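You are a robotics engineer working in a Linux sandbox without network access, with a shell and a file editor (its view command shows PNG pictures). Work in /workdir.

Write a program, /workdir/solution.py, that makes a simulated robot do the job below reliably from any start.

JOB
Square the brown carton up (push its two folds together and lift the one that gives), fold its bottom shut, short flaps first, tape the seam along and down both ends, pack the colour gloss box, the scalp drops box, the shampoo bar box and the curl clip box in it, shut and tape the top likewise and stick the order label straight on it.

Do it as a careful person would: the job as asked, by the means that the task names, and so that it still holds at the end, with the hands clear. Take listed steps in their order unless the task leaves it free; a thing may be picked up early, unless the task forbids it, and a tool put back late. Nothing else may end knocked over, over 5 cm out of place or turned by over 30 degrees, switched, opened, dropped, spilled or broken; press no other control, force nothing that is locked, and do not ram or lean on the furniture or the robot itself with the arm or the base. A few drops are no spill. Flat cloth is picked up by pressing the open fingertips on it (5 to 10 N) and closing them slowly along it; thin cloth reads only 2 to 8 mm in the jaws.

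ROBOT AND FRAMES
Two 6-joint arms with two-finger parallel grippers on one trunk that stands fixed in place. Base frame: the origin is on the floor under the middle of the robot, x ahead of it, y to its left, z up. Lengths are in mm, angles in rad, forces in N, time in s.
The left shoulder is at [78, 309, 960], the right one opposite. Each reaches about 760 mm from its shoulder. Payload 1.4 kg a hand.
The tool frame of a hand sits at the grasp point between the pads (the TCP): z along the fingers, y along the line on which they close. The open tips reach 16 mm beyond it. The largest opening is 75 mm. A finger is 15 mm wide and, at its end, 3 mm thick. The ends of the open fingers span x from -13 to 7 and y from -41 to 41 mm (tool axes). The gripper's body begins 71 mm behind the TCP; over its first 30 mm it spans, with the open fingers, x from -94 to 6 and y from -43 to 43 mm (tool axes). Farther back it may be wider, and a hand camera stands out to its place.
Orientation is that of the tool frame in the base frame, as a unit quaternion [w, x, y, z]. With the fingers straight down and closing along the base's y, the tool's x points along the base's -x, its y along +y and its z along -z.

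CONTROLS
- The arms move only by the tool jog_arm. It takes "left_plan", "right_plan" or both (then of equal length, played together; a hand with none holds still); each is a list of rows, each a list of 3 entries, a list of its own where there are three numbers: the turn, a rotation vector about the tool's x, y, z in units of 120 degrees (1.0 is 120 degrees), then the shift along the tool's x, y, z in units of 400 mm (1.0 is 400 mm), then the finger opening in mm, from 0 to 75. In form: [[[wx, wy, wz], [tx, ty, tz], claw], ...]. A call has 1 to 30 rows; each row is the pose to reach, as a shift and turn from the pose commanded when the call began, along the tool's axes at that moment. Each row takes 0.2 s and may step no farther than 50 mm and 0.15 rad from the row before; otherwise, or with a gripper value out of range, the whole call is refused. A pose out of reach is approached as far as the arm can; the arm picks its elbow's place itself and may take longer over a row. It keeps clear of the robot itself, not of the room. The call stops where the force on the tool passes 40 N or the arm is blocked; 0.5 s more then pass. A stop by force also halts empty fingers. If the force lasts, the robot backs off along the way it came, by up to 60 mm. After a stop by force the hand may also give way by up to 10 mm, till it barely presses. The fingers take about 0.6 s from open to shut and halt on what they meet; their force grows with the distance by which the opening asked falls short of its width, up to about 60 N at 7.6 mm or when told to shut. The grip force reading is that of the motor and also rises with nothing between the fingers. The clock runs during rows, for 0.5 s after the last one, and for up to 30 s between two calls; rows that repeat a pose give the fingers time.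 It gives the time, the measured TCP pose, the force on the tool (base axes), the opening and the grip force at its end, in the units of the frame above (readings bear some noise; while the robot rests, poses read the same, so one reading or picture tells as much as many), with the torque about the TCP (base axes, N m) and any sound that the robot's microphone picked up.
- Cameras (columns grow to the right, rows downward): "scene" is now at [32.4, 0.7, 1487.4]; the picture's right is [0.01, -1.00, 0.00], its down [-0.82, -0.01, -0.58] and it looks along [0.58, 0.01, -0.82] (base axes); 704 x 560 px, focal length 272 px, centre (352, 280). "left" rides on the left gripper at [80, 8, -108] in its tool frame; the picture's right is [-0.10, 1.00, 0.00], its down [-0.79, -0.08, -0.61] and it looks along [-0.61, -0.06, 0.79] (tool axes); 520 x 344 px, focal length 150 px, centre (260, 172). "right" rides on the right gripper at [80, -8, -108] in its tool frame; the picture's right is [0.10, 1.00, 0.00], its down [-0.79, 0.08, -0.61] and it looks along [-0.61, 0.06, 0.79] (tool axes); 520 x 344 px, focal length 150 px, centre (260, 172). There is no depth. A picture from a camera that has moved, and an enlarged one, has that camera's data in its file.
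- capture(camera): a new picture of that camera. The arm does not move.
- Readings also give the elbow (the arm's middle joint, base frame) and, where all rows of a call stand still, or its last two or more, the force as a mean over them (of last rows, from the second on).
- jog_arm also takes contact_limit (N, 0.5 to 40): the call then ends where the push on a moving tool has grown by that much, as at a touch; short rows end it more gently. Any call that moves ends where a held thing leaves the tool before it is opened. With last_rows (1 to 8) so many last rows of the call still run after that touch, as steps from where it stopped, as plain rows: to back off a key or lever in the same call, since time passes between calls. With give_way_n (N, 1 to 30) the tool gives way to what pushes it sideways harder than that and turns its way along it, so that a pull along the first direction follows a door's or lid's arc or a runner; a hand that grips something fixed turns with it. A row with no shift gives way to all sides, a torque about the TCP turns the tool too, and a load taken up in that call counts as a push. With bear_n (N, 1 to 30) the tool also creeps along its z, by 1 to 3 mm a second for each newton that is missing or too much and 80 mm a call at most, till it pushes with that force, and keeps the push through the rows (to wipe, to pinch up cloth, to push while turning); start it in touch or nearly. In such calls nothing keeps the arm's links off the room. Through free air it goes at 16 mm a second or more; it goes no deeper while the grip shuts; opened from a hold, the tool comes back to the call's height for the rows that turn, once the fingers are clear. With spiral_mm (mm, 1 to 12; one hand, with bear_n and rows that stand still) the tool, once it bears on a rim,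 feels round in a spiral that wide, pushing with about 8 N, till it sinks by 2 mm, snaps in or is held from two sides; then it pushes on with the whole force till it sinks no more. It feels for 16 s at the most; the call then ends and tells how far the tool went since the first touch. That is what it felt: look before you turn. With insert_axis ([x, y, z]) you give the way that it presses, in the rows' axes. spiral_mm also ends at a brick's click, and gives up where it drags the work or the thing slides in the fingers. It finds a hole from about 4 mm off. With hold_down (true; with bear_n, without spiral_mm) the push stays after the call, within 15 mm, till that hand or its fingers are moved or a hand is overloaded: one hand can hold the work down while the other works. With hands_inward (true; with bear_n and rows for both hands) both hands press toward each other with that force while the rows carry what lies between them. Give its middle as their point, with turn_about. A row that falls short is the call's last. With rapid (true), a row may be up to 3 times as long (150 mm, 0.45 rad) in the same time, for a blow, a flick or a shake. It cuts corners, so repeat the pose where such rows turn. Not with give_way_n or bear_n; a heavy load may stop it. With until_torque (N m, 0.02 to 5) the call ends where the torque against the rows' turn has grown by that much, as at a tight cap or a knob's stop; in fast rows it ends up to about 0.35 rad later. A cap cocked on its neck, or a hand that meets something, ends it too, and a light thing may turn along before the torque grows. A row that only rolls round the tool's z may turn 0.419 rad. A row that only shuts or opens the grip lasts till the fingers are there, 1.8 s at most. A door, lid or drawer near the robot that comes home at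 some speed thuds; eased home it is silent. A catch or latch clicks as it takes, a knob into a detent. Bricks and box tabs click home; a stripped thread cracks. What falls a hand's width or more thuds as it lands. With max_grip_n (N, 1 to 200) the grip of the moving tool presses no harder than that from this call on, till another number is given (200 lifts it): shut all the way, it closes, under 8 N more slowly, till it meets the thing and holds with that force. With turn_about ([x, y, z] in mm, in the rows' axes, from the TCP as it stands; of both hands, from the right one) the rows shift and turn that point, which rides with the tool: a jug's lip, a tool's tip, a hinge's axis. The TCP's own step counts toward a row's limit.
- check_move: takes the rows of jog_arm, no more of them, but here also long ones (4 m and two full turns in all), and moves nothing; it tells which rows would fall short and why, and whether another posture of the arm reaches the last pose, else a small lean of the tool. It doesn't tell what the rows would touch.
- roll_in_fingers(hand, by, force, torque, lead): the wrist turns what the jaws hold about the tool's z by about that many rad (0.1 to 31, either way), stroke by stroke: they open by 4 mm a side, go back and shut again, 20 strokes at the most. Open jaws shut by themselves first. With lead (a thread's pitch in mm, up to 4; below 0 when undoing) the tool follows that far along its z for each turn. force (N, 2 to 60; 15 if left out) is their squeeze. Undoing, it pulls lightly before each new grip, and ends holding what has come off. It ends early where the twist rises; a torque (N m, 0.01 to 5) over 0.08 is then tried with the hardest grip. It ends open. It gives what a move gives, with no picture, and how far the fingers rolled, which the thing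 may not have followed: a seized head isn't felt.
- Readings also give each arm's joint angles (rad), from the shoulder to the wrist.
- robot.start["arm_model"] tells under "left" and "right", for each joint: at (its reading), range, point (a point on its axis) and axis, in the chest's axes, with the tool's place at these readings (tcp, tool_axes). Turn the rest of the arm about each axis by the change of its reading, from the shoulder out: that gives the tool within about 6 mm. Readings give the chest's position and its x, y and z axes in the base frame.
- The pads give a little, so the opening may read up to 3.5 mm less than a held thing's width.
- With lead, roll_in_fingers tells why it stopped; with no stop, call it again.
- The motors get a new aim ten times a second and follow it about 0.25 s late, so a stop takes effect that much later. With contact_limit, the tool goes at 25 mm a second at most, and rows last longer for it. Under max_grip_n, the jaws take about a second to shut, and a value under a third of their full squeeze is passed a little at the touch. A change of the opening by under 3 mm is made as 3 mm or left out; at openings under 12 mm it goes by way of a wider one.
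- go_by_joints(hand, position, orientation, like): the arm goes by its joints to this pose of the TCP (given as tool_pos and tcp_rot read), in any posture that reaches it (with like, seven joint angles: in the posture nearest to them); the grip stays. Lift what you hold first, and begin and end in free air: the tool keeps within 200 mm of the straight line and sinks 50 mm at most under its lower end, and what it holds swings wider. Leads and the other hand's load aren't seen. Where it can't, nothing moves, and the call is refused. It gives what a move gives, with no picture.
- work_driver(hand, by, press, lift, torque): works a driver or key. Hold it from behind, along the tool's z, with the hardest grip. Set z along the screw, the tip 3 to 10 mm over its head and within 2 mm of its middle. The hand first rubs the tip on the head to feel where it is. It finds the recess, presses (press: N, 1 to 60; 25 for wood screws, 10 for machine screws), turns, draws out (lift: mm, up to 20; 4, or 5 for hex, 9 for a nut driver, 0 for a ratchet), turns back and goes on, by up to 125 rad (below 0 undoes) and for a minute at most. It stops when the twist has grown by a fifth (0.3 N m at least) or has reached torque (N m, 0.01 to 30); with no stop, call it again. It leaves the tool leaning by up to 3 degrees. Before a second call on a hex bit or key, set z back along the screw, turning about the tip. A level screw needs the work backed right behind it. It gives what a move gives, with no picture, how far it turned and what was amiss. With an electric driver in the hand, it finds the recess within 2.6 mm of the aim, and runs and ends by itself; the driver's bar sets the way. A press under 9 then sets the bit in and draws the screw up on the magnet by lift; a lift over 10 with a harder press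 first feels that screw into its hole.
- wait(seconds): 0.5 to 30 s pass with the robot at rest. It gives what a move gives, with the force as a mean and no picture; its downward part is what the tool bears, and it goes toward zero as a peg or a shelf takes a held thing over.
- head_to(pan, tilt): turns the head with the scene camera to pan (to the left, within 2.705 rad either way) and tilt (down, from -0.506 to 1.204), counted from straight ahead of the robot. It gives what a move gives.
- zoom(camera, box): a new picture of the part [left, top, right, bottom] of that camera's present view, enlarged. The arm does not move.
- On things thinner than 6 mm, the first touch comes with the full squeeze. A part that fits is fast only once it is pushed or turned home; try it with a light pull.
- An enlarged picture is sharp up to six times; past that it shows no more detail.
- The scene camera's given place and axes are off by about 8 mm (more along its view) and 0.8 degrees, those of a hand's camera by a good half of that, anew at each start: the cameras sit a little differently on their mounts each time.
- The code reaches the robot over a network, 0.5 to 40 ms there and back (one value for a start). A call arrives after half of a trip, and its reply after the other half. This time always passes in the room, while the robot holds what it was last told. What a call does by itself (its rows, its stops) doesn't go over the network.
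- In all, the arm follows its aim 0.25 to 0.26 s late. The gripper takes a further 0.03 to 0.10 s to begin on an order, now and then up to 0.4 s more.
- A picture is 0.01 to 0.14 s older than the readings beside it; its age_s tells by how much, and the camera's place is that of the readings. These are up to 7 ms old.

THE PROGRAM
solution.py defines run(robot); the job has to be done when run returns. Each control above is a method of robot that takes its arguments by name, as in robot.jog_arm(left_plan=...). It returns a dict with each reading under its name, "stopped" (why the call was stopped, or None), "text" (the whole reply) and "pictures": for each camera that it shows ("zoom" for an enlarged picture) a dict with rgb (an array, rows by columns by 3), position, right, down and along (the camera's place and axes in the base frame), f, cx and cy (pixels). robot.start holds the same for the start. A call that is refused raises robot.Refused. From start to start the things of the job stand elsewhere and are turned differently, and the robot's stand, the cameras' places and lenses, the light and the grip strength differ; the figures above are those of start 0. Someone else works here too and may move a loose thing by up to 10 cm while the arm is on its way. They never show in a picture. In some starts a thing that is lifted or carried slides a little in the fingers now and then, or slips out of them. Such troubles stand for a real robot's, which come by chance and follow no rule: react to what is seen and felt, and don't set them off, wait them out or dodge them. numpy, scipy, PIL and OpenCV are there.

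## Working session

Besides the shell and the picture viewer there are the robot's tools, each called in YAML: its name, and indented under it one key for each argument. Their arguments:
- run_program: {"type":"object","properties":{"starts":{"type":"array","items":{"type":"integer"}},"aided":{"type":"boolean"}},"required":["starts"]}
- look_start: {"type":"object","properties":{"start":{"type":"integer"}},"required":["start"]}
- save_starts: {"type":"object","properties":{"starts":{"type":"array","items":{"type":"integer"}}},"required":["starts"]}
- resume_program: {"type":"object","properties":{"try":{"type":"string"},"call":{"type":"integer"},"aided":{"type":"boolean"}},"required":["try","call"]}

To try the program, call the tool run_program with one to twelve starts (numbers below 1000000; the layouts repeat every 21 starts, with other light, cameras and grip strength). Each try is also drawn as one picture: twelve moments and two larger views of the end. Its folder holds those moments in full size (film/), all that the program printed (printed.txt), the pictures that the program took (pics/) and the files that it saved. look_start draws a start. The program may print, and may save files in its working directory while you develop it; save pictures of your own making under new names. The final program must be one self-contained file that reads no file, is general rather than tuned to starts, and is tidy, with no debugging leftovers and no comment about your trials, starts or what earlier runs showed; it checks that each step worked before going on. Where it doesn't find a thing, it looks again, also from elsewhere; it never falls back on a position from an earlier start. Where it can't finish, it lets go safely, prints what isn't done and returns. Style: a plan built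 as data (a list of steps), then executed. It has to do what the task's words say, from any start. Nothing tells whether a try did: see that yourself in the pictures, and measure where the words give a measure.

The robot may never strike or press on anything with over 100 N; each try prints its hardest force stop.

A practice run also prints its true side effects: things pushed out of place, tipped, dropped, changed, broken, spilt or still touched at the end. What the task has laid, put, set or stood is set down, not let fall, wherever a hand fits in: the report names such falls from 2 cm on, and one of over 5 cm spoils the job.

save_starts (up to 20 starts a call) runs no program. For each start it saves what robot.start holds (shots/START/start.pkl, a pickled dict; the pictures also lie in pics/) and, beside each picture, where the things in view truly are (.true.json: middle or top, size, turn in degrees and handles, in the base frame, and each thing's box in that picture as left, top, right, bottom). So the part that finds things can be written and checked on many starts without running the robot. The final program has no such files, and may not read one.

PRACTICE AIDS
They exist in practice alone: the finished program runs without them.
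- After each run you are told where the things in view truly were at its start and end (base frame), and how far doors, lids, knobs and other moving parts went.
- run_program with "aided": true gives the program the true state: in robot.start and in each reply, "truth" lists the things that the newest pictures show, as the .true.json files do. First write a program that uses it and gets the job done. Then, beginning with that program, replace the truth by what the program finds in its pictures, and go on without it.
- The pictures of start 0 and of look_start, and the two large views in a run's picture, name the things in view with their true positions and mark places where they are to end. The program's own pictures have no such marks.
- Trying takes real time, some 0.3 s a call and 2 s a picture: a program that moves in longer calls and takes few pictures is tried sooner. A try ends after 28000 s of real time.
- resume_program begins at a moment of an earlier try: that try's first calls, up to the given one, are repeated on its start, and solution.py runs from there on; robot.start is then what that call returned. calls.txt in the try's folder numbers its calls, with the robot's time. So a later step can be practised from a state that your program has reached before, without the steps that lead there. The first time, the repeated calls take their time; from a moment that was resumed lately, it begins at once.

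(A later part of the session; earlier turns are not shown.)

run_program:
  starts: [57,58,59,60,61,62,63,64,65,66,67,68]
  aided: true

```text
start 57: the program ran to its end; ended at 2100 s after 1092 calls; force stops 1, the hardest at 40 N; side effects: none; picture: runs/100_start57/film.png
truly, at the start (base frame, mm): colour gloss box middle [411.0, 255.0, 758.0], turned 97.0 degrees; brown carton inside top [458.0, -169.0, 818.0], turned -114.0 degrees; scalp drops box middle [482.0, 127.0, 758.0], turned 47.0 degrees; shampoo bar box middle [388.0, 4.0, 755.0], turned -159.0 degrees; curl clip box middle [517.0, 7.0, 752.0], turned -109.0 degrees; order label middle [659.0, 53.0, 815.0], turned -68.0 degrees; brown carton front bottom flap middle [418.0, -151.0, 742.0], turned to 0.0 degrees (shut 90.0, open 0.0); brown carton left bottom flap middle [436.0, -120.0, 748.0], turned to 0.0 degrees (shut 90.0, open 0.0); brown carton back bottom flap middle [356.0, -287.0, 751.0], turned to 0.0 degrees (shut 90.0, open 0.0); brown carton left wall middle [511.0, -154.0, 748.0], turned to 2.0 degrees (shut 90.0, open 0.0); brown carton back wall middle [434.0, -323.0, 751.0], turned to 178.0 degrees (shut 90.0, open 0.0); brown carton left top flap middle [586.0, -189.0, 748.0], turned to 0.0 degrees (shut 90.0, open 0.0); brown carton back top flap middle [513.0, -359.0, 751.0], turned to 0.0 degrees (shut 90.0, open 0.0); label feeder middle [683.0, 63.0, 777.0], turned -68.0 degrees
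truly, at the end (base frame, mm): brown carton middle [93.0, -520.0, 155.0], turned 4.0 degrees; scalp drops box middle [93.0, -570.0, 56.0], turned 8.0 degrees; shampoo bar box middle [171.0, -544.0, 28.0], turned -83.0 degrees; curl clip box middle [171.0, -544.0, 76.0], turned -83.0 degrees; order label middle [659.0, 53.0, 815.0], turned -68.0 degrees; red tape gun middle [471.0, -561.0, 769.0], turned 30.0 degrees
truly, parts that move: brown carton front bottom flap turns from 90 (shut) to 0 (open) degrees: 0 at the start, -0.8 to 90.4 on the way, 89.8 at the end; brown carton left bottom flap turns from 90 (shut) to 0 (open) degrees: 0 at the start, 0 to 158 on the way, 89.7 at the end; brown carton back bottom flap turns from 90 (shut) to 0 (open) degrees: 0 at the start, -9.3 to 90.4 on the way, 89.8 at the end; brown carton left wall turns from 90 (shut) to 0 (open) degrees: 2 at the start, 2 to 135 on the way, 87.5 at the end; brown carton back wall turns from 90 (shut) to 0 (open) degrees: 178 at the start, 45 to 178 on the way, 92.5 at the end; brown carton left top flap turns from 90 (shut) to 0 (open) degrees: 0 at the start, 0 to 105.8 on the way, 88.7 at the end; brown carton back top flap turns from 90 (shut) to 0 (open) degrees: 0 at the start, -1.7 to 1.2 on the way, -0.6 at the end; brown carton front top flap turns from 90 (shut) to 0 (open) degrees: 0 at the start, -0.6 to 90.7 on the way, 51 at the end
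room: the curl clip box is not in the fingers
tape1: a hand has run into something or lost its hold
tlong: the carton is not as it should be
tlong: the carton is not as it should be
tlong: no way to turn the carton
tlong: no way to turn the carton
failed in tlong

start 58: the program ran to its end; ended at 823 s after 433 calls; force stops 0; side effects: none; picture: runs/100_start58/film.png
truly, at the start (base frame, mm): brown carton middle [429.0, -200.0, 742.0], turned -63.0 degrees; colour gloss box middle [436.0, 150.0, 758.0], turned -101.0 degrees; brown carton inside top [391.0, -219.0, 818.0], turned -63.0 degrees; scalp drops box middle [397.0, 64.0, 758.0], turned -117.0 degrees; shampoo bar box middle [360.0, -27.0, 755.0], turned -98.0 degrees; curl clip box middle [498.0, 15.0, 752.0], turned 91.0 degrees; order label middle [678.0, 37.0, 815.0], turned -95.0 degrees; brown carton left bottom flap middle [339.0, -206.0, 748.0], turned to 0.0 degrees (shut 90.0, open 0.0); brown carton front bottom flap middle [352.0, -239.0, 742.0], turned to 0.0 degrees (shut 90.0, open 0.0); brown carton left wall middle [413.0, -168.0, 748.0], turned to 2.0 degrees (shut 90.0, open 0.0); brown carton left top flap middle [486.0, -130.0, 748.0], turned to 0.0 degrees (shut 90.0, open 0.0); brown carton front top flap middle [505.0, -160.0, 742.0], turned to 0.0 degrees (shut 90.0, open 0.0); brown carton back bottom flap middle [421.0, -372.0, 751.0], turned to 0.0 degrees (shut 90.0, open 0.0); brown carton back wall middle [498.0, -333.0, 751.0], turned to 178.0 degrees (shut 90.0, open 0.0); brown carton back top flap middle [574.0, -293.0, 751.0], turned to 0.0 degrees (shut 90.0, open 0.0)
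truly, at the end (base frame, mm): brown carton middle [429.0, -200.0, 742.0], turned -63.0 degrees; colour gloss box middle [436.0, 150.0, 758.0], turned -101.0 degrees; brown carton inside top [391.0, -219.0, 818.0], turned -63.0 degrees; scalp drops box middle [397.0, 64.0, 758.0], turned -117.0 degrees; shampoo bar box middle [360.0, -27.0, 755.0], turned -98.0 degrees; curl clip box middle [498.0, 15.0, 752.0], turned 91.0 degrees; order label middle [678.0, 37.0, 815.0], turned -95.0 degrees; brown carton back bottom flap middle [421.0, -372.0, 751.0], turned to 0.0 degrees (shut 90.0, open 0.0); brown carton right bottom flap middle [441.0, -402.0, 744.0], turned to -0.0 degrees (shut 90.0, open 0.0); brown carton front bottom flap middle [352.0, -239.0, 742.0], turned to 0.0 degrees (shut 90.0, open 0.0); red tape gun middle [539.0, -592.0, 769.0], turned 10.0 degrees
truly, parts that move: brown carton left bottom flap turns from 90 (shut) to 0 (open) degrees: 0 at the start, 0 to 0 on the way, 0 at the end; brown carton front bottom flap turns from 90 (shut) to 0 (open) degrees: 0 at the start, 0 to 0 on the way, 0 at the end; brown carton left wall turns from 90 (shut) to 0 (open) degrees: 2 at the start, 2 to 2 on the way, 2 at the end; brown carton left top flap turns from 90 (shut) to 0 (open) degrees: 0 at the start, 0 to 0 on the way, 0 at the end; brown carton front top flap turns from 90 (shut) to 0 (open) degrees: 0 at the start, 0 to 0 on the way, 0 at the end; brown carton back bottom flap turns from 90 (shut) to 0 (open) degrees: 0 at the start, 0 to 0 on the way, 0 at the end; brown carton back wall turns from 90 (shut) to 0 (open) degrees: 178 at the start, 178 to 178 on the way, 178 at the end; brown carton back top flap turns from 90 (shut) to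 0 (open) degrees: 0 at the start, 0 to 0 on the way, 0 at the end
survey: the curl clip box is not to be seen
survey: the leaflet is not to be seen
survey: the leaflet is not to be seen
survey: the leaflet is not to be seen
failed in survey

start 59: the program ran to its end; ended at 2671 s after 1339 calls; force stops 0; side effects: none; picture: runs/100_start59/film.png
truly, at the start (base frame, mm): brown carton middle [427.0, -69.0, 742.0], turned -91.0 degrees; colour gloss box middle [387.0, 365.0, 758.0], turned -97.0 degrees; brown carton inside top [385.0, -69.0, 818.0], turned -91.0 degrees; scalp drops box middle [458.0, 228.0, 758.0], turned -49.0 degrees; shampoo bar box middle [341.0, 110.0, 755.0], turned -88.0 degrees; curl clip box middle [484.0, 119.0, 752.0], turned -100.0 degrees; order label middle [624.0, 176.0, 815.0], turned -99.0 degrees; brown carton left bottom flap middle [345.0, -33.0, 748.0], turned to 0.0 degrees (shut 90.0, open 0.0); brown carton front bottom flap middle [340.0, -68.0, 742.0], turned to 0.0 degrees (shut 90.0, open 0.0); brown carton left wall middle [427.0, -34.0, 748.0], turned to 2.0 degrees (shut 90.0, open 0.0); brown carton back bottom flap middle [338.0, -218.0, 751.0], turned to 0.0 degrees (shut 90.0, open 0.0); brown carton back wall middle [424.0, -219.0, 751.0], turned to 178.0 degrees (shut 90.0, open 0.0); brown carton left top flap middle [510.0, -36.0, 748.0], turned to 0.0 degrees (shut 90.0, open 0.0); brown carton front top flap middle [513.0, -71.0, 742.0], turned to 0.0 degrees (shut 90.0, open 0.0); label feeder middle [649.0, 172.0, 777.0], turned -99.0 degrees; brown carton back top flap middle [510.0, -221.0, 751.0], turned to 0.0 degrees (shut 90.0, open 0.0)
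truly, at the end (base frame, mm): brown carton middle [509.0, -110.0, 790.0], turned -75.0 degrees; colour gloss box middle [395.0, -103.0, 765.0], turned 15.0 degrees; brown carton inside top [434.0, -129.0, 748.0], turned -75.0 degrees; scalp drops box middle [448.0, -84.0, 765.0], turned 15.0 degrees; shampoo bar box middle [386.0, -87.0, 798.0], turned 13.0 degrees; curl clip box middle [446.0, -69.0, 796.0], turned 16.0 degrees; order label middle [467.0, -133.0, 840.0], turned -167.0 degrees; red tape gun middle [448.0, -426.0, 769.0], turned 7.0 degrees; brown carton right wall middle [464.0, -240.0, 790.0], turned to 87.5 degrees (shut 90.0, open 0.0); brown carton right top flap middle [453.0, -204.0, 833.0], turned to 91.2 degrees (shut 90.0, open 0.0); brown carton back wall middle [362.0, -155.0, 790.0], turned to 92.5 degrees (shut 90.0, open 0.0); brown carton back top flap middle [399.0, -145.0, 838.0], turned to 90.1 degrees (shut 90.0, open 0.0); brown carton back bottom flap middle [399.0, -145.0, 742.0], turned to 90.0 degrees (shut 90.0, open 0.0); brown carton front top flap middle [472.0, -119.0, 838.0], turned to 90.3 degrees (shut 90.0, open 0.0); brown carton front bottom flap middle [472.0, -119.0, 742.0], turned to 90.0 degrees (shut 90.0, open 0.0); brown carton left top flap middle [418.0, -61.0, 834.0], turned to 90.0 degrees (shut 90.0, open 0.0)
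truly, parts that move: brown carton left bottom flap turns from 90 (shut) to 0 (open) degrees: 0 at the start, -0.4 to 152.7 on the way, 89.7 at the end; brown carton front bottom flap turns from 90 (shut) to 0 (open) degrees: 0 at the start, -2.1 to 90.4 on the way, 90 at the end; brown carton left wall turns from 90 (shut) to 0 (open) degrees: 2 at the start, 2 to 133.5 on the way, 87.5 at the end; brown carton back bottom flap turns from 90 (shut) to 0 (open) degrees: 0 at the start, -10.7 to 90.4 on the way, 90 at the end; brown carton back wall turns from 90 (shut) to 0 (open) degrees: 178 at the start, 46.5 to 178 on the way, 92.5 at the end; brown carton left top flap turns from 90 (shut) to 0 (open) degrees: 0 at the start, -6.1 to 105.3 on the way, 90 at the end; brown carton front top flap turns from 90 (shut) to 0 (open) degrees: 0 at the start, -1.5 to 90.5 on the way, 90.3 at the end; brown carton back top flap turns from 90 (shut) to 0 (open) degrees: 0 at the start, -1.6 to 90.3 on the way, 90.1 at the end
stand: the flap is not in the fingers

start 60: the program ran to its end; ended at 2434 s after 1261 calls; force stops 0; side effects: none; picture: runs/100_start60/film.png
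truly, at the start (base frame, mm): brown carton middle [459.0, -154.0, 742.0], turned -88.0 degrees; colour gloss box middle [697.0, 190.0, 758.0], turned -93.0 degrees; brown carton inside top [417.0, -155.0, 818.0], turned -88.0 degrees; scalp drops box middle [531.0, 243.0, 758.0], turned -144.0 degrees; shampoo bar box middle [568.0, 28.0, 755.0], turned -152.0 degrees; curl clip box middle [489.0, 149.0, 752.0], turned 90.0 degrees; order label middle [710.0, 61.0, 815.0], turned -98.0 degrees; brown carton front bottom flap middle [372.0, -157.0, 742.0], turned to 0.0 degrees (shut 90.0, open 0.0); brown carton left bottom flap middle [375.0, -122.0, 748.0], turned to 0.0 degrees (shut 90.0, open 0.0); brown carton left wall middle [457.0, -119.0, 748.0], turned to 2.0 degrees (shut 90.0, open 0.0); brown carton back bottom flap middle [379.0, -307.0, 751.0], turned to 0.0 degrees (shut 90.0, open 0.0); brown carton back wall middle [465.0, -303.0, 751.0], turned to 178.0 degrees (shut 90.0, open 0.0); brown carton left top flap middle [540.0, -115.0, 748.0], turned to 0.0 degrees (shut 90.0, open 0.0); brown carton front top flap middle [545.0, -150.0, 742.0], turned to 0.0 degrees (shut 90.0, open 0.0); brown carton back top flap middle [551.0, -300.0, 751.0], turned to 0.0 degrees (shut 90.0, open 0.0); red tape gun middle [580.0, -483.0, 769.0], turned 13.0 degrees
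truly, at the end (base frame, mm): brown carton middle [517.0, -115.0, 790.0], turned -80.0 degrees; scalp drops box middle [457.0, -84.0, 765.0], turned 9.0 degrees; shampoo bar box middle [393.0, -85.0, 798.0], turned 12.0 degrees; curl clip box middle [460.0, -68.0, 796.0], turned -170.0 degrees; order label middle [478.0, -130.0, 840.0], turned -169.0 degrees; red tape gun middle [572.0, -485.0, 769.0], turned 12.0 degrees; brown carton right wall middle [462.0, -241.0, 790.0], turned to 87.6 degrees (shut 90.0, open 0.0); brown carton right top flap middle [454.0, -204.0, 831.0], turned to 94.4 degrees (shut 90.0, open 0.0); brown carton back top flap middle [405.0, -141.0, 838.0], turned to 90.2 degrees (shut 90.0, open 0.0); brown carton front top flap middle [480.0, -122.0, 838.0], turned to 90.3 degrees (shut 90.0, open 0.0); brown carton back wall middle [367.0, -148.0, 790.0], turned to 92.4 degrees (shut 90.0, open 0.0); carton leaflet middle [887.0, -292.0, 873.0], turned -96.0 degrees; brown carton front bottom flap middle [480.0, -122.0, 742.0], turned to 90.0 degrees (shut 90.0, open 0.0)
truly, parts that move: brown carton front bottom flap turns from 90 (shut) to 0 (open) degrees: 0 at the start, -0.6 to 90.4 on the way, 90 at the end; brown carton left bottom flap turns from 90 (shut) to 0 (open) degrees: 0 at the start, 0 to 155.5 on the way, 89.7 at the end; brown carton left wall turns from 90 (shut) to 0 (open) degrees: 2 at the start, 2 to 135 on the way, 87.6 at the end; brown carton back bottom flap turns from 90 (shut) to 0 (open) degrees: 0 at the start, -8.8 to 90.4 on the way, 90 at the end; brown carton back wall turns from 90 (shut) to 0 (open) degrees: 178 at the start, 45 to 178 on the way, 92.4 at the end; brown carton left top flap turns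 from 90 (shut) to 0 (open) degrees: 0 at the start, 0 to 105.5 on the way, 89.9 at the end; brown carton front top flap turns from 90 (shut) to 0 (open) degrees: 0 at the start, -0.5 to 90.7 on the way, 90.3 at the end; brown carton back top flap turns from 90 (shut) to 0 (open) degrees: 0 at the start, -3.3 to 90.3 on the way, 90.2 at the end
colour: the fingers do not get round the colour gloss box

start 61: the program ran to its end; ended at 2625 s after 1357 calls; force stops 0; side effects: none; picture: runs/100_start61/film.png
truly, at the start (base frame, mm): colour gloss box middle [444.0, 162.0, 758.0], turned 114.0 degrees; brown carton inside top [406.0, -217.0, 818.0], turned -106.0 degrees; scalp drops box middle [347.0, 36.0, 758.0], turned -90.0 degrees; shampoo bar box middle [356.0, -38.0, 755.0], turned -99.0 degrees; curl clip box middle [504.0, -33.0, 752.0], turned -116.0 degrees; order label middle [614.0, 75.0, 815.0], turned -78.0 degrees; brown carton back bottom flap middle [323.0, -350.0, 751.0], turned to 0.0 degrees (shut 90.0, open 0.0); brown carton back wall middle [406.0, -373.0, 751.0], turned to 178.0 degrees (shut 90.0, open 0.0); brown carton front bottom flap middle [363.0, -205.0, 742.0], turned to 0.0 degrees (shut 90.0, open 0.0); brown carton left bottom flap middle [376.0, -172.0, 748.0], turned to 0.0 degrees (shut 90.0, open 0.0); brown carton left wall middle [456.0, -195.0, 748.0], turned to 2.0 degrees (shut 90.0, open 0.0); brown carton back top flap middle [489.0, -396.0, 751.0], turned to 0.0 degrees (shut 90.0, open 0.0); brown carton front top flap middle [529.0, -252.0, 742.0], turned to 0.0 degrees (shut 90.0, open 0.0); brown carton left top flap middle [535.0, -217.0, 748.0], turned to 0.0 degrees (shut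 90.0, open 0.0); carton leaflet middle [733.0, -270.0, 873.0], turned -105.0 degrees; red tape gun middle [511.0, -619.0, 769.0], turned -3.0 degrees
truly, at the end (base frame, mm): brown carton middle [462.0, -73.0, 790.0], turned -27.0 degrees; scalp drops box middle [402.0, -102.0, 765.0], turned 63.0 degrees; shampoo bar box middle [362.0, -156.0, 798.0], turned 66.0 degrees; curl clip box middle [391.0, -91.0, 796.0], turned -116.0 degrees; order label middle [454.0, -111.0, 840.0], turned -117.0 degrees; red tape gun middle [499.0, -620.0, 769.0], turned -5.0 degrees; brown carton back wall middle [396.0, -212.0, 790.0], turned to 91.7 degrees (shut 90.0, open 0.0)
truly, parts that move: brown carton back bottom flap turns from 90 (shut) to 0 (open) degrees: 0 at the start, -9.2 to 90.3 on the way, 90 at the end; brown carton back wall turns from 90 (shut) to 0 (open) degrees: 178 at the start, 45 to 178 on the way, 91.7 at the end; brown carton front bottom flap turns from 90 (shut) to 0 (open) degrees: 0 at the start, 0 to 90.3 on the way, 90 at the end; brown carton left bottom flap turns from 90 (shut) to 0 (open) degrees: 0 at the start, 0 to 155.3 on the way, 89.7 at the end; brown carton left wall turns from 90 (shut) to 0 (open) degrees: 2 at the start, 2 to 135 on the way, 88.3 at the end; brown carton back top flap turns from 90 (shut) to 0 (open) degrees: 0 at the start, -1.1 to 90.3 on the way, 90.1 at the end; brown carton front top flap turns from 90 (shut) to 0 (open) degrees: 0 at the start, -0.6 to 90.4 on the way, 90.2 at the end; brown carton left top flap turns from 90 (shut) to 0 (open) degrees: 0 at the start, 0 to 105.6 on the way, 89.9 at the end
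tape3: a hand has run into something or lost its hold
tape4: the fingers do not get round the tape gun

start 62: the program ran to its end; ended at 2485 s after 1286 calls; force stops 0; side effects: none; picture: runs/100_start62/film.png
truly, at the start (base frame, mm): brown carton middle [491.0, -99.0, 742.0], turned -87.0 degrees; colour gloss box middle [607.0, 288.0, 758.0], turned 67.0 degrees; brown carton inside top [449.0, -101.0, 818.0], turned -87.0 degrees; scalp drops box middle [439.0, 116.0, 758.0], turned -58.0 degrees; shampoo bar box middle [409.0, 302.0, 755.0], turned 130.0 degrees; curl clip box middle [590.0, 114.0, 752.0], turned -81.0 degrees; order label middle [700.0, 107.0, 815.0], turned -84.0 degrees; brown carton left bottom flap middle [407.0, -68.0, 748.0], turned to 0.0 degrees (shut 90.0, open 0.0); brown carton front bottom flap middle [405.0, -104.0, 742.0], turned to 0.0 degrees (shut 90.0, open 0.0); brown carton back bottom flap middle [412.0, -253.0, 751.0], turned to 0.0 degrees (shut 90.0, open 0.0); brown carton left wall middle [489.0, -64.0, 748.0], turned to 2.0 degrees (shut 90.0, open 0.0); brown carton back wall middle [498.0, -249.0, 751.0], turned to 178.0 degrees (shut 90.0, open 0.0); brown carton left top flap middle [572.0, -60.0, 748.0], turned to 0.0 degrees (shut 90.0, open 0.0); brown carton back top flap middle [585.0, -245.0, 751.0], turned to 0.0 degrees (shut 90.0, open 0.0)
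truly, at the end (base frame, mm): brown carton middle [526.0, -125.0, 790.0], turned -78.0 degrees; scalp drops box middle [466.0, -97.0, 765.0], turned 10.0 degrees; shampoo bar box middle [405.0, -94.0, 798.0], turned -169.0 degrees; curl clip box middle [467.0, -79.0, 796.0], turned 11.0 degrees; order label middle [411.0, -144.0, 840.0], turned 12.0 degrees; red tape gun middle [579.0, -476.0, 769.0], turned -2.0 degrees; brown carton right wall middle [475.0, -254.0, 790.0], turned to 87.4 degrees (shut 90.0, open 0.0); brown carton right top flap middle [465.0, -217.0, 834.0], turned to 90.3 degrees (shut 90.0, open 0.0); brown carton back top flap middle [414.0, -156.0, 838.0], turned to 90.2 degrees (shut 90.0, open 0.0); brown carton front top flap middle [489.0, -133.0, 838.0], turned to 90.1 degrees (shut 90.0, open 0.0); brown carton back wall middle [377.0, -164.0, 790.0], turned to 92.6 degrees (shut 90.0, open 0.0); carton leaflet middle [871.0, -224.0, 873.0], turned -91.0 degrees; brown carton left top flap middle [438.0, -72.0, 834.0], turned to 89.9 degrees (shut 90.0, open 0.0); brown carton left bottom flap middle [438.0, -72.0, 745.0], turned to 89.7 degrees (shut 90.0, open 0.0)
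truly, parts that move: brown carton left bottom flap turns from 90 (shut) to 0 (open) degrees: 0 at the start, 0 to 150.3 on the way, 89.7 at the end; brown carton front bottom flap turns from 90 (shut) to 0 (open) degrees: 0 at the start, -2.5 to 90.3 on the way, 90 at the end; brown carton back bottom flap turns from 90 (shut) to 0 (open) degrees: 0 at the start, -9.3 to 90.3 on the way, 90 at the end; brown carton left wall turns from 90 (shut) to 0 (open) degrees: 2 at the start, 2 to 135 on the way, 87.4 at the end; brown carton back wall turns from 90 (shut) to 0 (open) degrees: 178 at the start, 45 to 178 on the way, 92.6 at the end; brown carton left top flap turns from 90 (shut) to 0 (open) degrees: 0 at the start, -1.3 to 105.9 on the way, 89.9 at the end; brown carton back top flap turns from 90 (shut) to 0 (open) degrees: 0 at the start, -1.6 to 90.3 on the way, 90.2 at the end; brown carton front top flap turns from 90 (shut) to 0 (open) degrees: 0 at the start, -0.9 to 90.4 on the way, 90.1 at the end

start 63: the program ran to its end; ended at 2708 s after 1370 calls; force stops 0; side effects: none; picture: runs/100_start63/film.png
truly, at the start (base frame, mm): brown carton middle [491.0, -202.0, 742.0], turned -85.0 degrees; colour gloss box middle [469.0, 212.0, 758.0], turned -174.0 degrees; brown carton inside top [450.0, -205.0, 818.0], turned -85.0 degrees; scalp drops box middle [612.0, 56.0, 758.0], turned 120.0 degrees; shampoo bar box middle [480.0, 15.0, 755.0], turned 3.0 degrees; curl clip box middle [655.0, -87.0, 752.0], turned 7.0 degrees; order label middle [744.0, 87.0, 815.0], turned -78.0 degrees; brown carton left bottom flap middle [406.0, -174.0, 748.0], turned to 0.0 degrees (shut 90.0, open 0.0); brown carton front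 bottom flap middle [405.0, -209.0, 742.0], turned to 0.0 degrees (shut 90.0, open 0.0); brown carton left wall middle [488.0, -167.0, 748.0], turned to 2.0 degrees (shut 90.0, open 0.0); brown carton back bottom flap middle [418.0, -359.0, 751.0], turned to 0.0 degrees (shut 90.0, open 0.0); brown carton back wall middle [504.0, -351.0, 751.0], turned to 178.0 degrees (shut 90.0, open 0.0); brown carton left top flap middle [571.0, -160.0, 748.0], turned to 0.0 degrees (shut 90.0, open 0.0); brown carton front top flap middle [577.0, -195.0, 742.0], turned to 0.0 degrees (shut 90.0, open 0.0); brown carton back top flap middle [590.0, -344.0, 751.0], turned to 0.0 degrees (shut 90.0, open 0.0)
truly, at the end (base frame, mm): brown carton middle [556.0, -29.0, 790.0], turned -43.0 degrees; brown carton inside top [504.0, -85.0, 748.0], turned -43.0 degrees; scalp drops box middle [484.0, -38.0, 765.0], turned -132.0 degrees; shampoo bar box middle [436.0, -77.0, 798.0], turned -131.0 degrees; curl clip box middle [479.0, -27.0, 796.0], turned -133.0 degrees; order label middle [529.0, -70.0, 840.0], turned -134.0 degrees; red tape gun middle [579.0, -536.0, 769.0], turned 4.0 degrees; carton leaflet middle [892.0, -369.0, 873.0], turned -83.0 degrees; brown carton right wall middle [588.0, -163.0, 790.0], turned to 87.6 degrees (shut 90.0, open 0.0); brown carton right top flap middle [560.0, -138.0, 832.0], turned to 93.1 degrees (shut 90.0, open 0.0); brown carton back wall middle [456.0, -146.0, 790.0], turned to 92.4 degrees (shut 90.0, open 0.0); brown carton back top flap middle [482.0, -118.0, 838.0], turned to 90.1 degrees (shut 90.0, open 0.0)
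truly, parts that move: brown carton left bottom flap turns from 90 (shut) to 0 (open) degrees: 0 at the start, -0.1 to 155.7 on the way, 89.7 at the end; brown carton front bottom flap turns from 90 (shut) to 0 (open) degrees: 0 at the start, -0.3 to 90.4 on the way, 90 at the end; brown carton left wall turns from 90 (shut) to 0 (open) degrees: 2 at the start, 2 to 135 on the way, 87.6 at the end; brown carton back bottom flap turns from 90 (shut) to 0 (open) degrees: 0 at the start, -9.9 to 90.3 on the way, 90 at the end; brown carton back wall turns from 90 (shut) to 0 (open) degrees: 178 at the start, 45 to 178 on the way, 92.4 at the end; brown carton left top flap turns from 90 (shut) to 0 (open) degrees: 0 at the start, -2.2 to 105.7 on the way, 89.9 at the end; brown carton front top flap turns from 90 (shut) to 0 (open) degrees: 0 at the start, -1.1 to 90.7 on the way, 90.2 at the end; brown carton back top flap turns from 90 (shut) to 0 (open) degrees: 0 at the start, -1.4 to 90.3 on the way, 90.1 at the end
room: the shampoo bar box is no longer where it was
long: the carton has moved

start 64: the program ran to its end; ended at 2802 s after 1420 calls; force stops 2, the hardest at 69 N; side effects: none; picture: runs/100_start64/film.png
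truly, at the start (base frame, mm): brown carton middle [368.0, -78.0, 742.0], turned -67.0 degrees; colour gloss box middle [536.0, 215.0, 758.0], turned 168.0 degrees; brown carton inside top [329.0, -95.0, 818.0], turned -67.0 degrees; scalp drops box middle [351.0, 220.0, 758.0], turned -94.0 degrees; shampoo bar box middle [425.0, 141.0, 755.0], turned 177.0 degrees; curl clip box middle [337.0, 329.0, 752.0], turned 73.0 degrees; order label middle [635.0, 172.0, 815.0], turned -84.0 degrees; brown carton left bottom flap middle [278.0, -79.0, 748.0], turned to 0.0 degrees (shut 90.0, open 0.0); brown carton front bottom flap middle [289.0, -113.0, 742.0], turned to 0.0 degrees (shut 90.0, open 0.0); brown carton left wall middle [354.0, -46.0, 748.0], turned to 2.0 degrees (shut 90.0, open 0.0); brown carton left top flap middle [429.0, -13.0, 748.0], turned to 0.0 degrees (shut 90.0, open 0.0); brown carton back bottom flap middle [348.0, -250.0, 751.0], turned to 0.0 degrees (shut 90.0, open 0.0); brown carton front top flap middle [447.0, -44.0, 742.0], turned to 0.0 degrees (shut 90.0, open 0.0); brown carton back wall middle [428.0, -216.0, 751.0], turned to 178.0 degrees (shut 90.0, open 0.0); brown carton back top flap middle [507.0, -181.0, 751.0], turned to 0.0 degrees (shut 90.0, open 0.0); red tape gun middle [486.0, -404.0, 769.0], turned 18.0 degrees
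truly, at the end (base frame, mm): brown carton middle [325.0, -200.0, 790.0], turned 102.0 degrees; colour gloss box middle [437.0, -214.0, 765.0], turned 13.0 degrees; brown carton inside top [400.0, -184.0, 748.0], turned 102.0 degrees; scalp drops box middle [387.0, -234.0, 765.0], turned -168.0 degrees; shampoo bar box middle [450.0, -236.0, 798.0], turned -169.0 degrees; curl clip box middle [387.0, -247.0, 796.0], turned 13.0 degrees; order label middle [635.0, 172.0, 815.0], turned -84.0 degrees; brown carton front top flap middle [326.0, -200.0, 876.0], turned to 1.1 degrees (shut 90.0, open 0.0); red tape gun middle [479.0, -460.0, 769.0], turned 42.0 degrees; brown carton left top flap middle [413.0, -254.0, 837.0], turned to 85.1 degrees (shut 90.0, open 0.0); brown carton left wall middle [423.0, -291.0, 790.0], turned to 87.4 degrees (shut 90.0, open 0.0)
truly, parts that move: brown carton left bottom flap turns from 90 (shut) to 0 (open) degrees: 0 at the start, 0 to 155.1 on the way, 89.7 at the end; brown carton front bottom flap turns from 90 (shut) to 0 (open) degrees: 0 at the start, -1.7 to 90.4 on the way, 90 at the end; brown carton left wall turns from 90 (shut) to 0 (open) degrees: 2 at the start, 2 to 135 on the way, 87.4 at the end; brown carton left top flap turns from 90 (shut) to 0 (open) degrees: 0 at the start, -4.3 to 106.4 on the way, 85.1 at the end; brown carton back bottom flap turns from 90 (shut) to 0 (open) degrees: 0 at the start, -11.2 to 90.4 on the way, 90 at the end; brown carton front top flap turns from 90 (shut) to 0 (open) degrees: 0 at the start, -1.7 to 4.8 on the way, 1.1 at the end; brown carton back wall turns from 90 (shut) to 0 (open) degrees: 178 at the start, 45 to 178 on the way, 92.6 at the end; brown carton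 back top flap turns from 90 (shut) to 0 (open) degrees: 0 at the start, -0.8 to 2.6 on the way, -0.4 at the end
tape1: a hand has run into something or lost its hold
tlong: the carton has moved
tlong: a hand has run into something or lost its hold
tlong: the carton has moved
tlong: the carton has moved
failed in tlong

start 65: the program ran to its end; ended at 2450 s after 1253 calls; force stops 0; side effects: none; picture: runs/100_start65/film.png
truly, at the start (base frame, mm): colour gloss box middle [455.0, 114.0, 758.0], turned 17.0 degrees; brown carton inside top [401.0, -77.0, 818.0], turned -108.0 degrees; scalp drops box middle [368.0, 259.0, 758.0], turned 26.0 degrees; shampoo bar box middle [314.0, 108.0, 755.0], turned -84.0 degrees; curl clip box middle [549.0, 255.0, 752.0], turned 34.0 degrees; order label middle [617.0, 116.0, 815.0], turned -85.0 degrees; brown carton front bottom flap middle [359.0, -64.0, 742.0], turned to 0.0 degrees (shut 90.0, open 0.0); brown carton left bottom flap middle [374.0, -32.0, 748.0], turned to 0.0 degrees (shut 90.0, open 0.0); brown carton back bottom flap middle [312.0, -206.0, 751.0], turned to 0.0 degrees (shut 90.0, open 0.0); brown carton left wall middle [452.0, -57.0, 748.0], turned to 2.0 degrees (shut 90.0, open 0.0); brown carton back wall middle [394.0, -233.0, 751.0], turned to 178.0 degrees (shut 90.0, open 0.0); brown carton left top flap middle [530.0, -83.0, 748.0], turned to 0.0 degrees (shut 90.0, open 0.0); brown carton front top flap middle [523.0, -117.0, 742.0], turned to 0.0 degrees (shut 90.0, open 0.0); brown carton back top flap middle [477.0, -260.0, 751.0], turned to 0.0 degrees (shut 90.0, open 0.0); label feeder middle [643.0, 119.0, 777.0], turned -85.0 degrees
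truly, at the end (base frame, mm): brown carton middle [480.0, -145.0, 790.0], turned -84.0 degrees; colour gloss box middle [370.0, -124.0, 765.0], turned -174.0 degrees; brown carton inside top [404.0, -154.0, 748.0], turned -84.0 degrees; scalp drops box middle [423.0, -113.0, 765.0], turned -173.0 degrees; shampoo bar box middle [363.0, -105.0, 798.0], turned 6.0 degrees; curl clip box middle [421.0, -89.0, 796.0], turned -174.0 degrees; order label middle [365.0, -149.0, 840.0], turned 6.0 degrees; red tape gun middle [457.0, -485.0, 769.0], turned -1.0 degrees; brown carton right wall middle [416.0, -268.0, 790.0], turned to 87.4 degrees (shut 90.0, open 0.0); brown carton right top flap middle [411.0, -231.0, 832.0], turned to 93.4 degrees (shut 90.0, open 0.0); brown carton back top flap middle [366.0, -165.0, 838.0], turned to 89.8 degrees (shut 90.0, open 0.0); brown carton back wall middle [328.0, -169.0, 790.0], turned to 92.6 degrees (shut 90.0, open 0.0); brown carton back bottom flap middle [366.0, -165.0, 742.0], turned to 90.0 degrees (shut 90.0, open 0.0); brown carton front top flap middle [442.0, -150.0, 838.0], turned to 90.1 degrees (shut 90.0, open 0.0); brown carton front bottom flap middle [442.0, -150.0, 742.0], turned to 90.0 degrees (shut 90.0, open 0.0); brown carton left top flap middle [398.0, -84.0, 834.0], turned to 89.8 degrees (shut 90.0, open 0.0)
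truly, parts that move: brown carton front bottom flap turns from 90 (shut) to 0 (open) degrees: 0 at the start, 0 to 90.4 on the way, 90 at the end; brown carton left bottom flap turns from 90 (shut) to 0 (open) degrees: 0 at the start, 0 to 155.4 on the way, 89.7 at the end; brown carton back bottom flap turns from 90 (shut) to 0 (open) degrees: 0 at the start, -9.4 to 90.4 on the way, 90 at the end; brown carton left wall turns from 90 (shut) to 0 (open) degrees: 2 at the start, 2 to 135 on the way, 87.4 at the end; brown carton back wall turns from 90 (shut) to 0 (open) degrees: 178 at the start, 45 to 178 on the way, 92.6 at the end; brown carton left top flap turns from 90 (shut) to 0 (open) degrees: 0 at the start, -7.6 to 105.7 on the way, 89.8 at the end; brown carton front top flap turns from 90 (shut) to 0 (open) degrees: 0 at the start, -1.4 to 90.7 on the way, 90.1 at the end; brown carton back top flap turns from 90 (shut) to 0 (open) degrees: 0 at the start, -2.5 to 89.8 on the way, 89.8 at the end

start 66: the program ran to its end; ended at 3121 s after 1650 calls; force stops 2, the hardest at 40 N; side effects: none; picture: runs/100_start66/film.png
truly, at the start (base frame, mm): brown carton middle [495.0, -185.0, 742.0], turned -103.0 degrees; colour gloss box middle [488.0, 277.0, 758.0], turned 65.0 degrees; brown carton inside top [454.0, -175.0, 818.0], turned -103.0 degrees; scalp drops box middle [476.0, 134.0, 758.0], turned -114.0 degrees; shampoo bar box middle [467.0, 16.0, 755.0], turned -26.0 degrees; curl clip box middle [562.0, 51.0, 752.0], turned 84.0 degrees; order label middle [680.0, 132.0, 815.0], turned -98.0 degrees; brown carton left bottom flap middle [422.0, -132.0, 748.0], turned to 0.0 degrees (shut 90.0, open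 0.0); brown carton front bottom flap middle [411.0, -165.0, 742.0], turned to 0.0 degrees (shut 90.0, open 0.0); brown carton back bottom flap middle [377.0, -311.0, 751.0], turned to 0.0 degrees (shut 90.0, open 0.0); brown carton left wall middle [503.0, -151.0, 748.0], turned to 2.0 degrees (shut 90.0, open 0.0); brown carton back wall middle [461.0, -331.0, 751.0], turned to 178.0 degrees (shut 90.0, open 0.0); brown carton left top flap middle [583.0, -169.0, 748.0], turned to 0.0 degrees (shut 90.0, open 0.0); brown carton front top flap middle [579.0, -205.0, 742.0], turned to 0.0 degrees (shut 90.0, open 0.0)
truly, at the end (base frame, mm): brown carton middle [519.0, -109.0, 790.0], turned -75.0 degrees; colour gloss box middle [399.0, -100.0, 765.0], turned -167.0 degrees; brown carton inside top [444.0, -129.0, 748.0], turned -75.0 degrees; scalp drops box middle [453.0, -79.0, 765.0], turned 15.0 degrees; shampoo bar box middle [392.0, -84.0, 798.0], turned -165.0 degrees; curl clip box middle [454.0, -64.0, 796.0], turned -165.0 degrees; order label middle [482.0, -127.0, 840.0], turned -164.0 degrees
truly, parts that move: brown carton left bottom flap turns from 90 (shut) to 0 (open) degrees: 0 at the start, 0 to 155.7 on the way, 89.7 at the end; brown carton front bottom flap turns from 90 (shut) to 0 (open) degrees: 0 at the start, -1.2 to 90.4 on the way, 90 at the end; brown carton back bottom flap turns from 90 (shut) to 0 (open) degrees: 0 at the start, -8.7 to 90.4 on the way, 90 at the end; brown carton left wall turns from 90 (shut) to 0 (open) degrees: 2 at the start, 2 to 135 on the way, 87.5 at the end; brown carton back wall turns from 90 (shut) to 0 (open) degrees: 178 at the start, 45 to 178 on the way, 92.5 at the end; brown carton left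 top flap turns from 90 (shut) to 0 (open) degrees: 0 at the start, -2.9 to 106.1 on the way, 90 at the end; brown carton front top flap turns from 90 (shut) to 0 (open) degrees: 0 at the start, -0.6 to 90.4 on the way, 90.3 at the end; brown carton back top flap turns from 90 (shut) to 0 (open) degrees: 0 at the start, -2.1 to 90.2 on the way, 90 at the end
scalp: the scalp drops box does not get down to its place
curl: the curl clip box does not get down to its place
tlong: no way to fold the flaps
tlong: no way to fold the flaps
press: a hand has run into something or lost its hold
gunback: the fingers do not get round the tape gun
gunback: a hand has run into something or lost its hold

start 67: the program ran to its end; ended at 2728 s after 1388 calls; force stops 1, the hardest at 40 N; side effects: none; picture: runs/100_start67/film.png
truly, at the start (base frame, mm): brown carton middle [405.0, -169.0, 742.0], turned -85.0 degrees; colour gloss box middle [386.0, 136.0, 758.0], turned -1.0 degrees; brown carton inside top [363.0, -173.0, 818.0], turned -85.0 degrees; scalp drops box middle [468.0, 182.0, 758.0], turned -17.0 degrees; shampoo bar box middle [321.0, 13.0, 755.0], turned 166.0 degrees; curl clip box middle [482.0, 10.0, 752.0], turned -38.0 degrees; order label middle [587.0, 136.0, 815.0], turned -80.0 degrees; brown carton front bottom flap middle [319.0, -177.0, 742.0], turned to 0.0 degrees (shut 90.0, open 0.0); brown carton left bottom flap middle [319.0, -141.0, 748.0], turned to 0.0 degrees (shut 90.0, open 0.0); brown carton back bottom flap middle [332.0, -326.0, 751.0], turned to 0.0 degrees (shut 90.0, open 0.0); brown carton left wall middle [402.0, -134.0, 748.0], turned to 2.0 degrees (shut 90.0, open 0.0); brown carton back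 wall middle [418.0, -318.0, 751.0], turned to 178.0 degrees (shut 90.0, open 0.0); brown carton front top flap middle [491.0, -161.0, 742.0], turned to 0.0 degrees (shut 90.0, open 0.0); brown carton left top flap middle [484.0, -127.0, 748.0], turned to 0.0 degrees (shut 90.0, open 0.0); brown carton back top flap middle [504.0, -311.0, 751.0], turned to 0.0 degrees (shut 90.0, open 0.0); label feeder middle [613.0, 141.0, 777.0], turned -80.0 degrees
truly, at the end (base frame, mm): brown carton middle [506.0, -131.0, 790.0], turned -75.0 degrees; scalp drops box middle [441.0, -98.0, 765.0], turned -166.0 degrees; shampoo bar box middle [379.0, -104.0, 798.0], turned 17.0 degrees; curl clip box middle [444.0, -83.0, 796.0], turned -167.0 degrees; order label middle [398.0, -168.0, 840.0], turned -165.0 degrees; red tape gun middle [494.0, -577.0, 769.0], turned 5.0 degrees; brown carton right wall middle [459.0, -259.0, 790.0], turned to 89.7 degrees (shut 90.0, open 0.0); brown carton right top flap middle [450.0, -222.0, 834.0], turned to 90.2 degrees (shut 90.0, open 0.0); carton leaflet middle [695.0, -249.0, 873.0], turned -95.0 degrees; brown carton back wall middle [357.0, -170.0, 790.0], turned to 90.3 degrees (shut 90.0, open 0.0); brown carton back top flap middle [394.0, -160.0, 838.0], turned to 90.2 degrees (shut 90.0, open 0.0)
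truly, parts that move: brown carton front bottom flap turns from 90 (shut) to 0 (open) degrees: 0 at the start, -1.6 to 90.3 on the way, 90 at the end; brown carton left bottom flap turns from 90 (shut) to 0 (open) degrees: 0 at the start, 0 to 156.6 on the way, 89.7 at the end; brown carton back bottom flap turns from 90 (shut) to 0 (open) degrees: 0 at the start, -9.6 to 90.3 on the way, 90 at the end; brown carton left wall turns from 90 (shut) to 0 (open) degrees: 2 at the start, 2 to 135 on the way, 89.7 at the end; brown carton back wall turns from 90 (shut) to 0 (open) degrees: 178 at the start, 45 to 178 on the way, 90.3 at the end; brown carton front top flap turns from 90 (shut) to 0 (open) degrees: 0 at the start, -1.1 to 90.3 on the way, 90.2 at the end; brown carton left top flap turns from 90 (shut) to 0 (open) degrees: 0 at the start, -1 to 105.8 on the way, 89.9 at the end; brown carton back top flap turns from 90 (shut) to 0 (open) degrees: 0 at the start, -2.6 to 90.3 on the way, 90.2 at the end
tape2: a hand has run into something or lost its hold
colour: a hand has run into something or lost its hold
shampoo: a hand has run into something or lost its hold
curl: the curl clip box is no longer where it was

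start 68: the program ran to its end; ended at 2923 s after 1516 calls; force stops 0; side effects: none; picture: runs/100_start68/film.png
truly, at the start (base frame, mm): colour gloss box middle [418.0, 140.0, 758.0], turned 25.0 degrees; brown carton inside top [498.0, -195.0, 818.0], turned -90.0 degrees; scalp drops box middle [589.0, 105.0, 758.0], turned -161.0 degrees; shampoo bar box middle [448.0, 21.0, 755.0], turned 2.0 degrees; curl clip box middle [545.0, -49.0, 752.0], turned -74.0 degrees; order label middle [690.0, 30.0, 815.0], turned -90.0 degrees; brown carton front bottom flap middle [454.0, -195.0, 742.0], turned to 0.0 degrees (shut 90.0, open 0.0); brown carton left bottom flap middle [458.0, -160.0, 748.0], turned to 0.0 degrees (shut 90.0, open 0.0); brown carton back bottom flap middle [454.0, -345.0, 751.0], turned to 0.0 degrees (shut 90.0, open 0.0); brown carton left wall middle [540.0, -160.0, 748.0], turned to 2.0 degrees (shut 90.0, open 0.0); brown carton back wall middle [540.0, -345.0, 751.0], turned to 178.0 degrees (shut 90.0, open 0.0); brown carton left top flap middle [622.0, -160.0, 748.0], turned to 0.0 degrees (shut 90.0, open 0.0); brown carton back top flap middle [626.0, -345.0, 751.0], turned to 0.0 degrees (shut 90.0, open 0.0); label feeder middle [716.0, 30.0, 777.0], turned -90.0 degrees
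truly, at the end (base frame, mm): brown carton middle [480.0, -75.0, 790.0], turned -33.0 degrees; colour gloss box middle [390.0, -145.0, 765.0], turned -123.0 degrees; brown carton inside top [438.0, -140.0, 748.0], turned -33.0 degrees; scalp drops box middle [418.0, -98.0, 765.0], turned 58.0 degrees; shampoo bar box middle [373.0, -141.0, 798.0], turned -125.0 degrees; curl clip box middle [410.0, -88.0, 796.0], turned 57.0 degrees; order label middle [458.0, -113.0, 840.0], turned -124.0 degrees
truly, parts that move: brown carton front bottom flap turns from 90 (shut) to 0 (open) degrees: 0 at the start, -1.7 to 90.4 on the way, 90 at the end; brown carton left bottom flap turns from 90 (shut) to 0 (open) degrees: 0 at the start, -0.1 to 157.7 on the way, 89.7 at the end; brown carton back bottom flap turns from 90 (shut) to 0 (open) degrees: 0 at the start, -9.7 to 90.4 on the way, 90 at the end; brown carton left wall turns from 90 (shut) to 0 (open) degrees: 2 at the start, 2 to 135 on the way, 87.4 at the end; brown carton back wall turns from 90 (shut) to 0 (open) degrees: 178 at the start, 45 to 178 on the way, 92.6 at the end; brown carton left top flap turns from 90 (shut) to 0 (open) degrees: 0 at the start, -5.6 to 106 on the way, 90 at the end; brown carton back top flap turns from 90 (shut) to 0 (open) degrees: 0 at the start, -4.4 to 90.3 on the way, 90.2 at the end; brown carton front top flap turns from 90 (shut) to 0 (open) degrees: 0 at the start, -1.6 to 90.7 on the way, 90.3 at the end
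room: a hand has run into something or lost its hold
curl: the curl clip box does not get down to its place
tape3: a hand has run into something or lost its hold
```

```bash
cd /workdir; ls; ls runs | tail -14; cat /tmp/all.txt | tail -30; wc -l src/*.py
```

```text
__pycache__
dev
old
pics
runs
shots
solution.py
src
start0
v
098_start2
099_start2
100_start57
100_start58
100_start59
100_start60
100_start61
100_start62
100_start63
100_start64
100_start65
100_start66
100_start67
100_start68
0 9 carries 0 warn == gunback done #841 t=1692.7 cpu=0.3
1 8 carries 1 warn == gunback done #807 t=1640.3 cpu=0.3
3 8 carries 0 warn == gunback done #785 t=1593.7 cpu=0.3
2 8 carries 3 warn == gunback done #791 t=1620.1 cpu=0.3
4 8 carries 3 warn == gunback done #808 t=1665.4 cpu=0.2
5 10 carries 0 warn == gunback done #839 t=1692.3 cpu=0.2
6 9 carries 0 warn == gunback done #812 t=1651.4 cpu=0.2
7 8 carries 1 warn == gunback done #791 t=1602.7 cpu=0.3
8 8 carries 0 warn == gunback done #810 t=1656.8 cpu=0.3
9 10 carries 1 warn == gunback done #825 t=1651.5 cpu=0.3
10 9 carries 4 warn == gunback done #828 t=1669.8 cpu=0.2
11 9 carries 2 warn == gunback done #840 t=1712.6 cpu=0.3
12 7 carries 4 warn == gunback done #786 t=1600.8 cpu=0.3
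13 9 carries 2 warn == gunback done #828 t=1685.6 cpu=0.3
14 8 carries 0 warn == gunback done #890 t=1615.6 cpu=0.4
15 9 carries 1 warn == gunback done #904 t=1620.2 cpu=0.3
16 9 carries 1 warn == gunback done #914 t=1655.0 cpu=0.3
17 8 carries 2 warn == gunback done #894 t=1622.2 cpu=0.3
18 8 carries 0 warn == gunback done #895 t=1632.5 cpu=0.3
19 9 carries 1 warn == gunback done #943 t=1724.7 cpu=0.2
   195 src/10_geometry.py
   487 src/20_arms.py
    99 src/30_things.py
   208 src/40_eyes.py
   253 src/45_fit.py
   240 src/60_job.py
    71 src/62_survey.py
   268 src/64_carry.py
   328 src/70_carton.py
   237 src/72_flaps.py
   119 src/74_tape.py
    32 src/76_pack.py
   151 src/78_label.py
    79 src/80_plan.py
  2767 total
```

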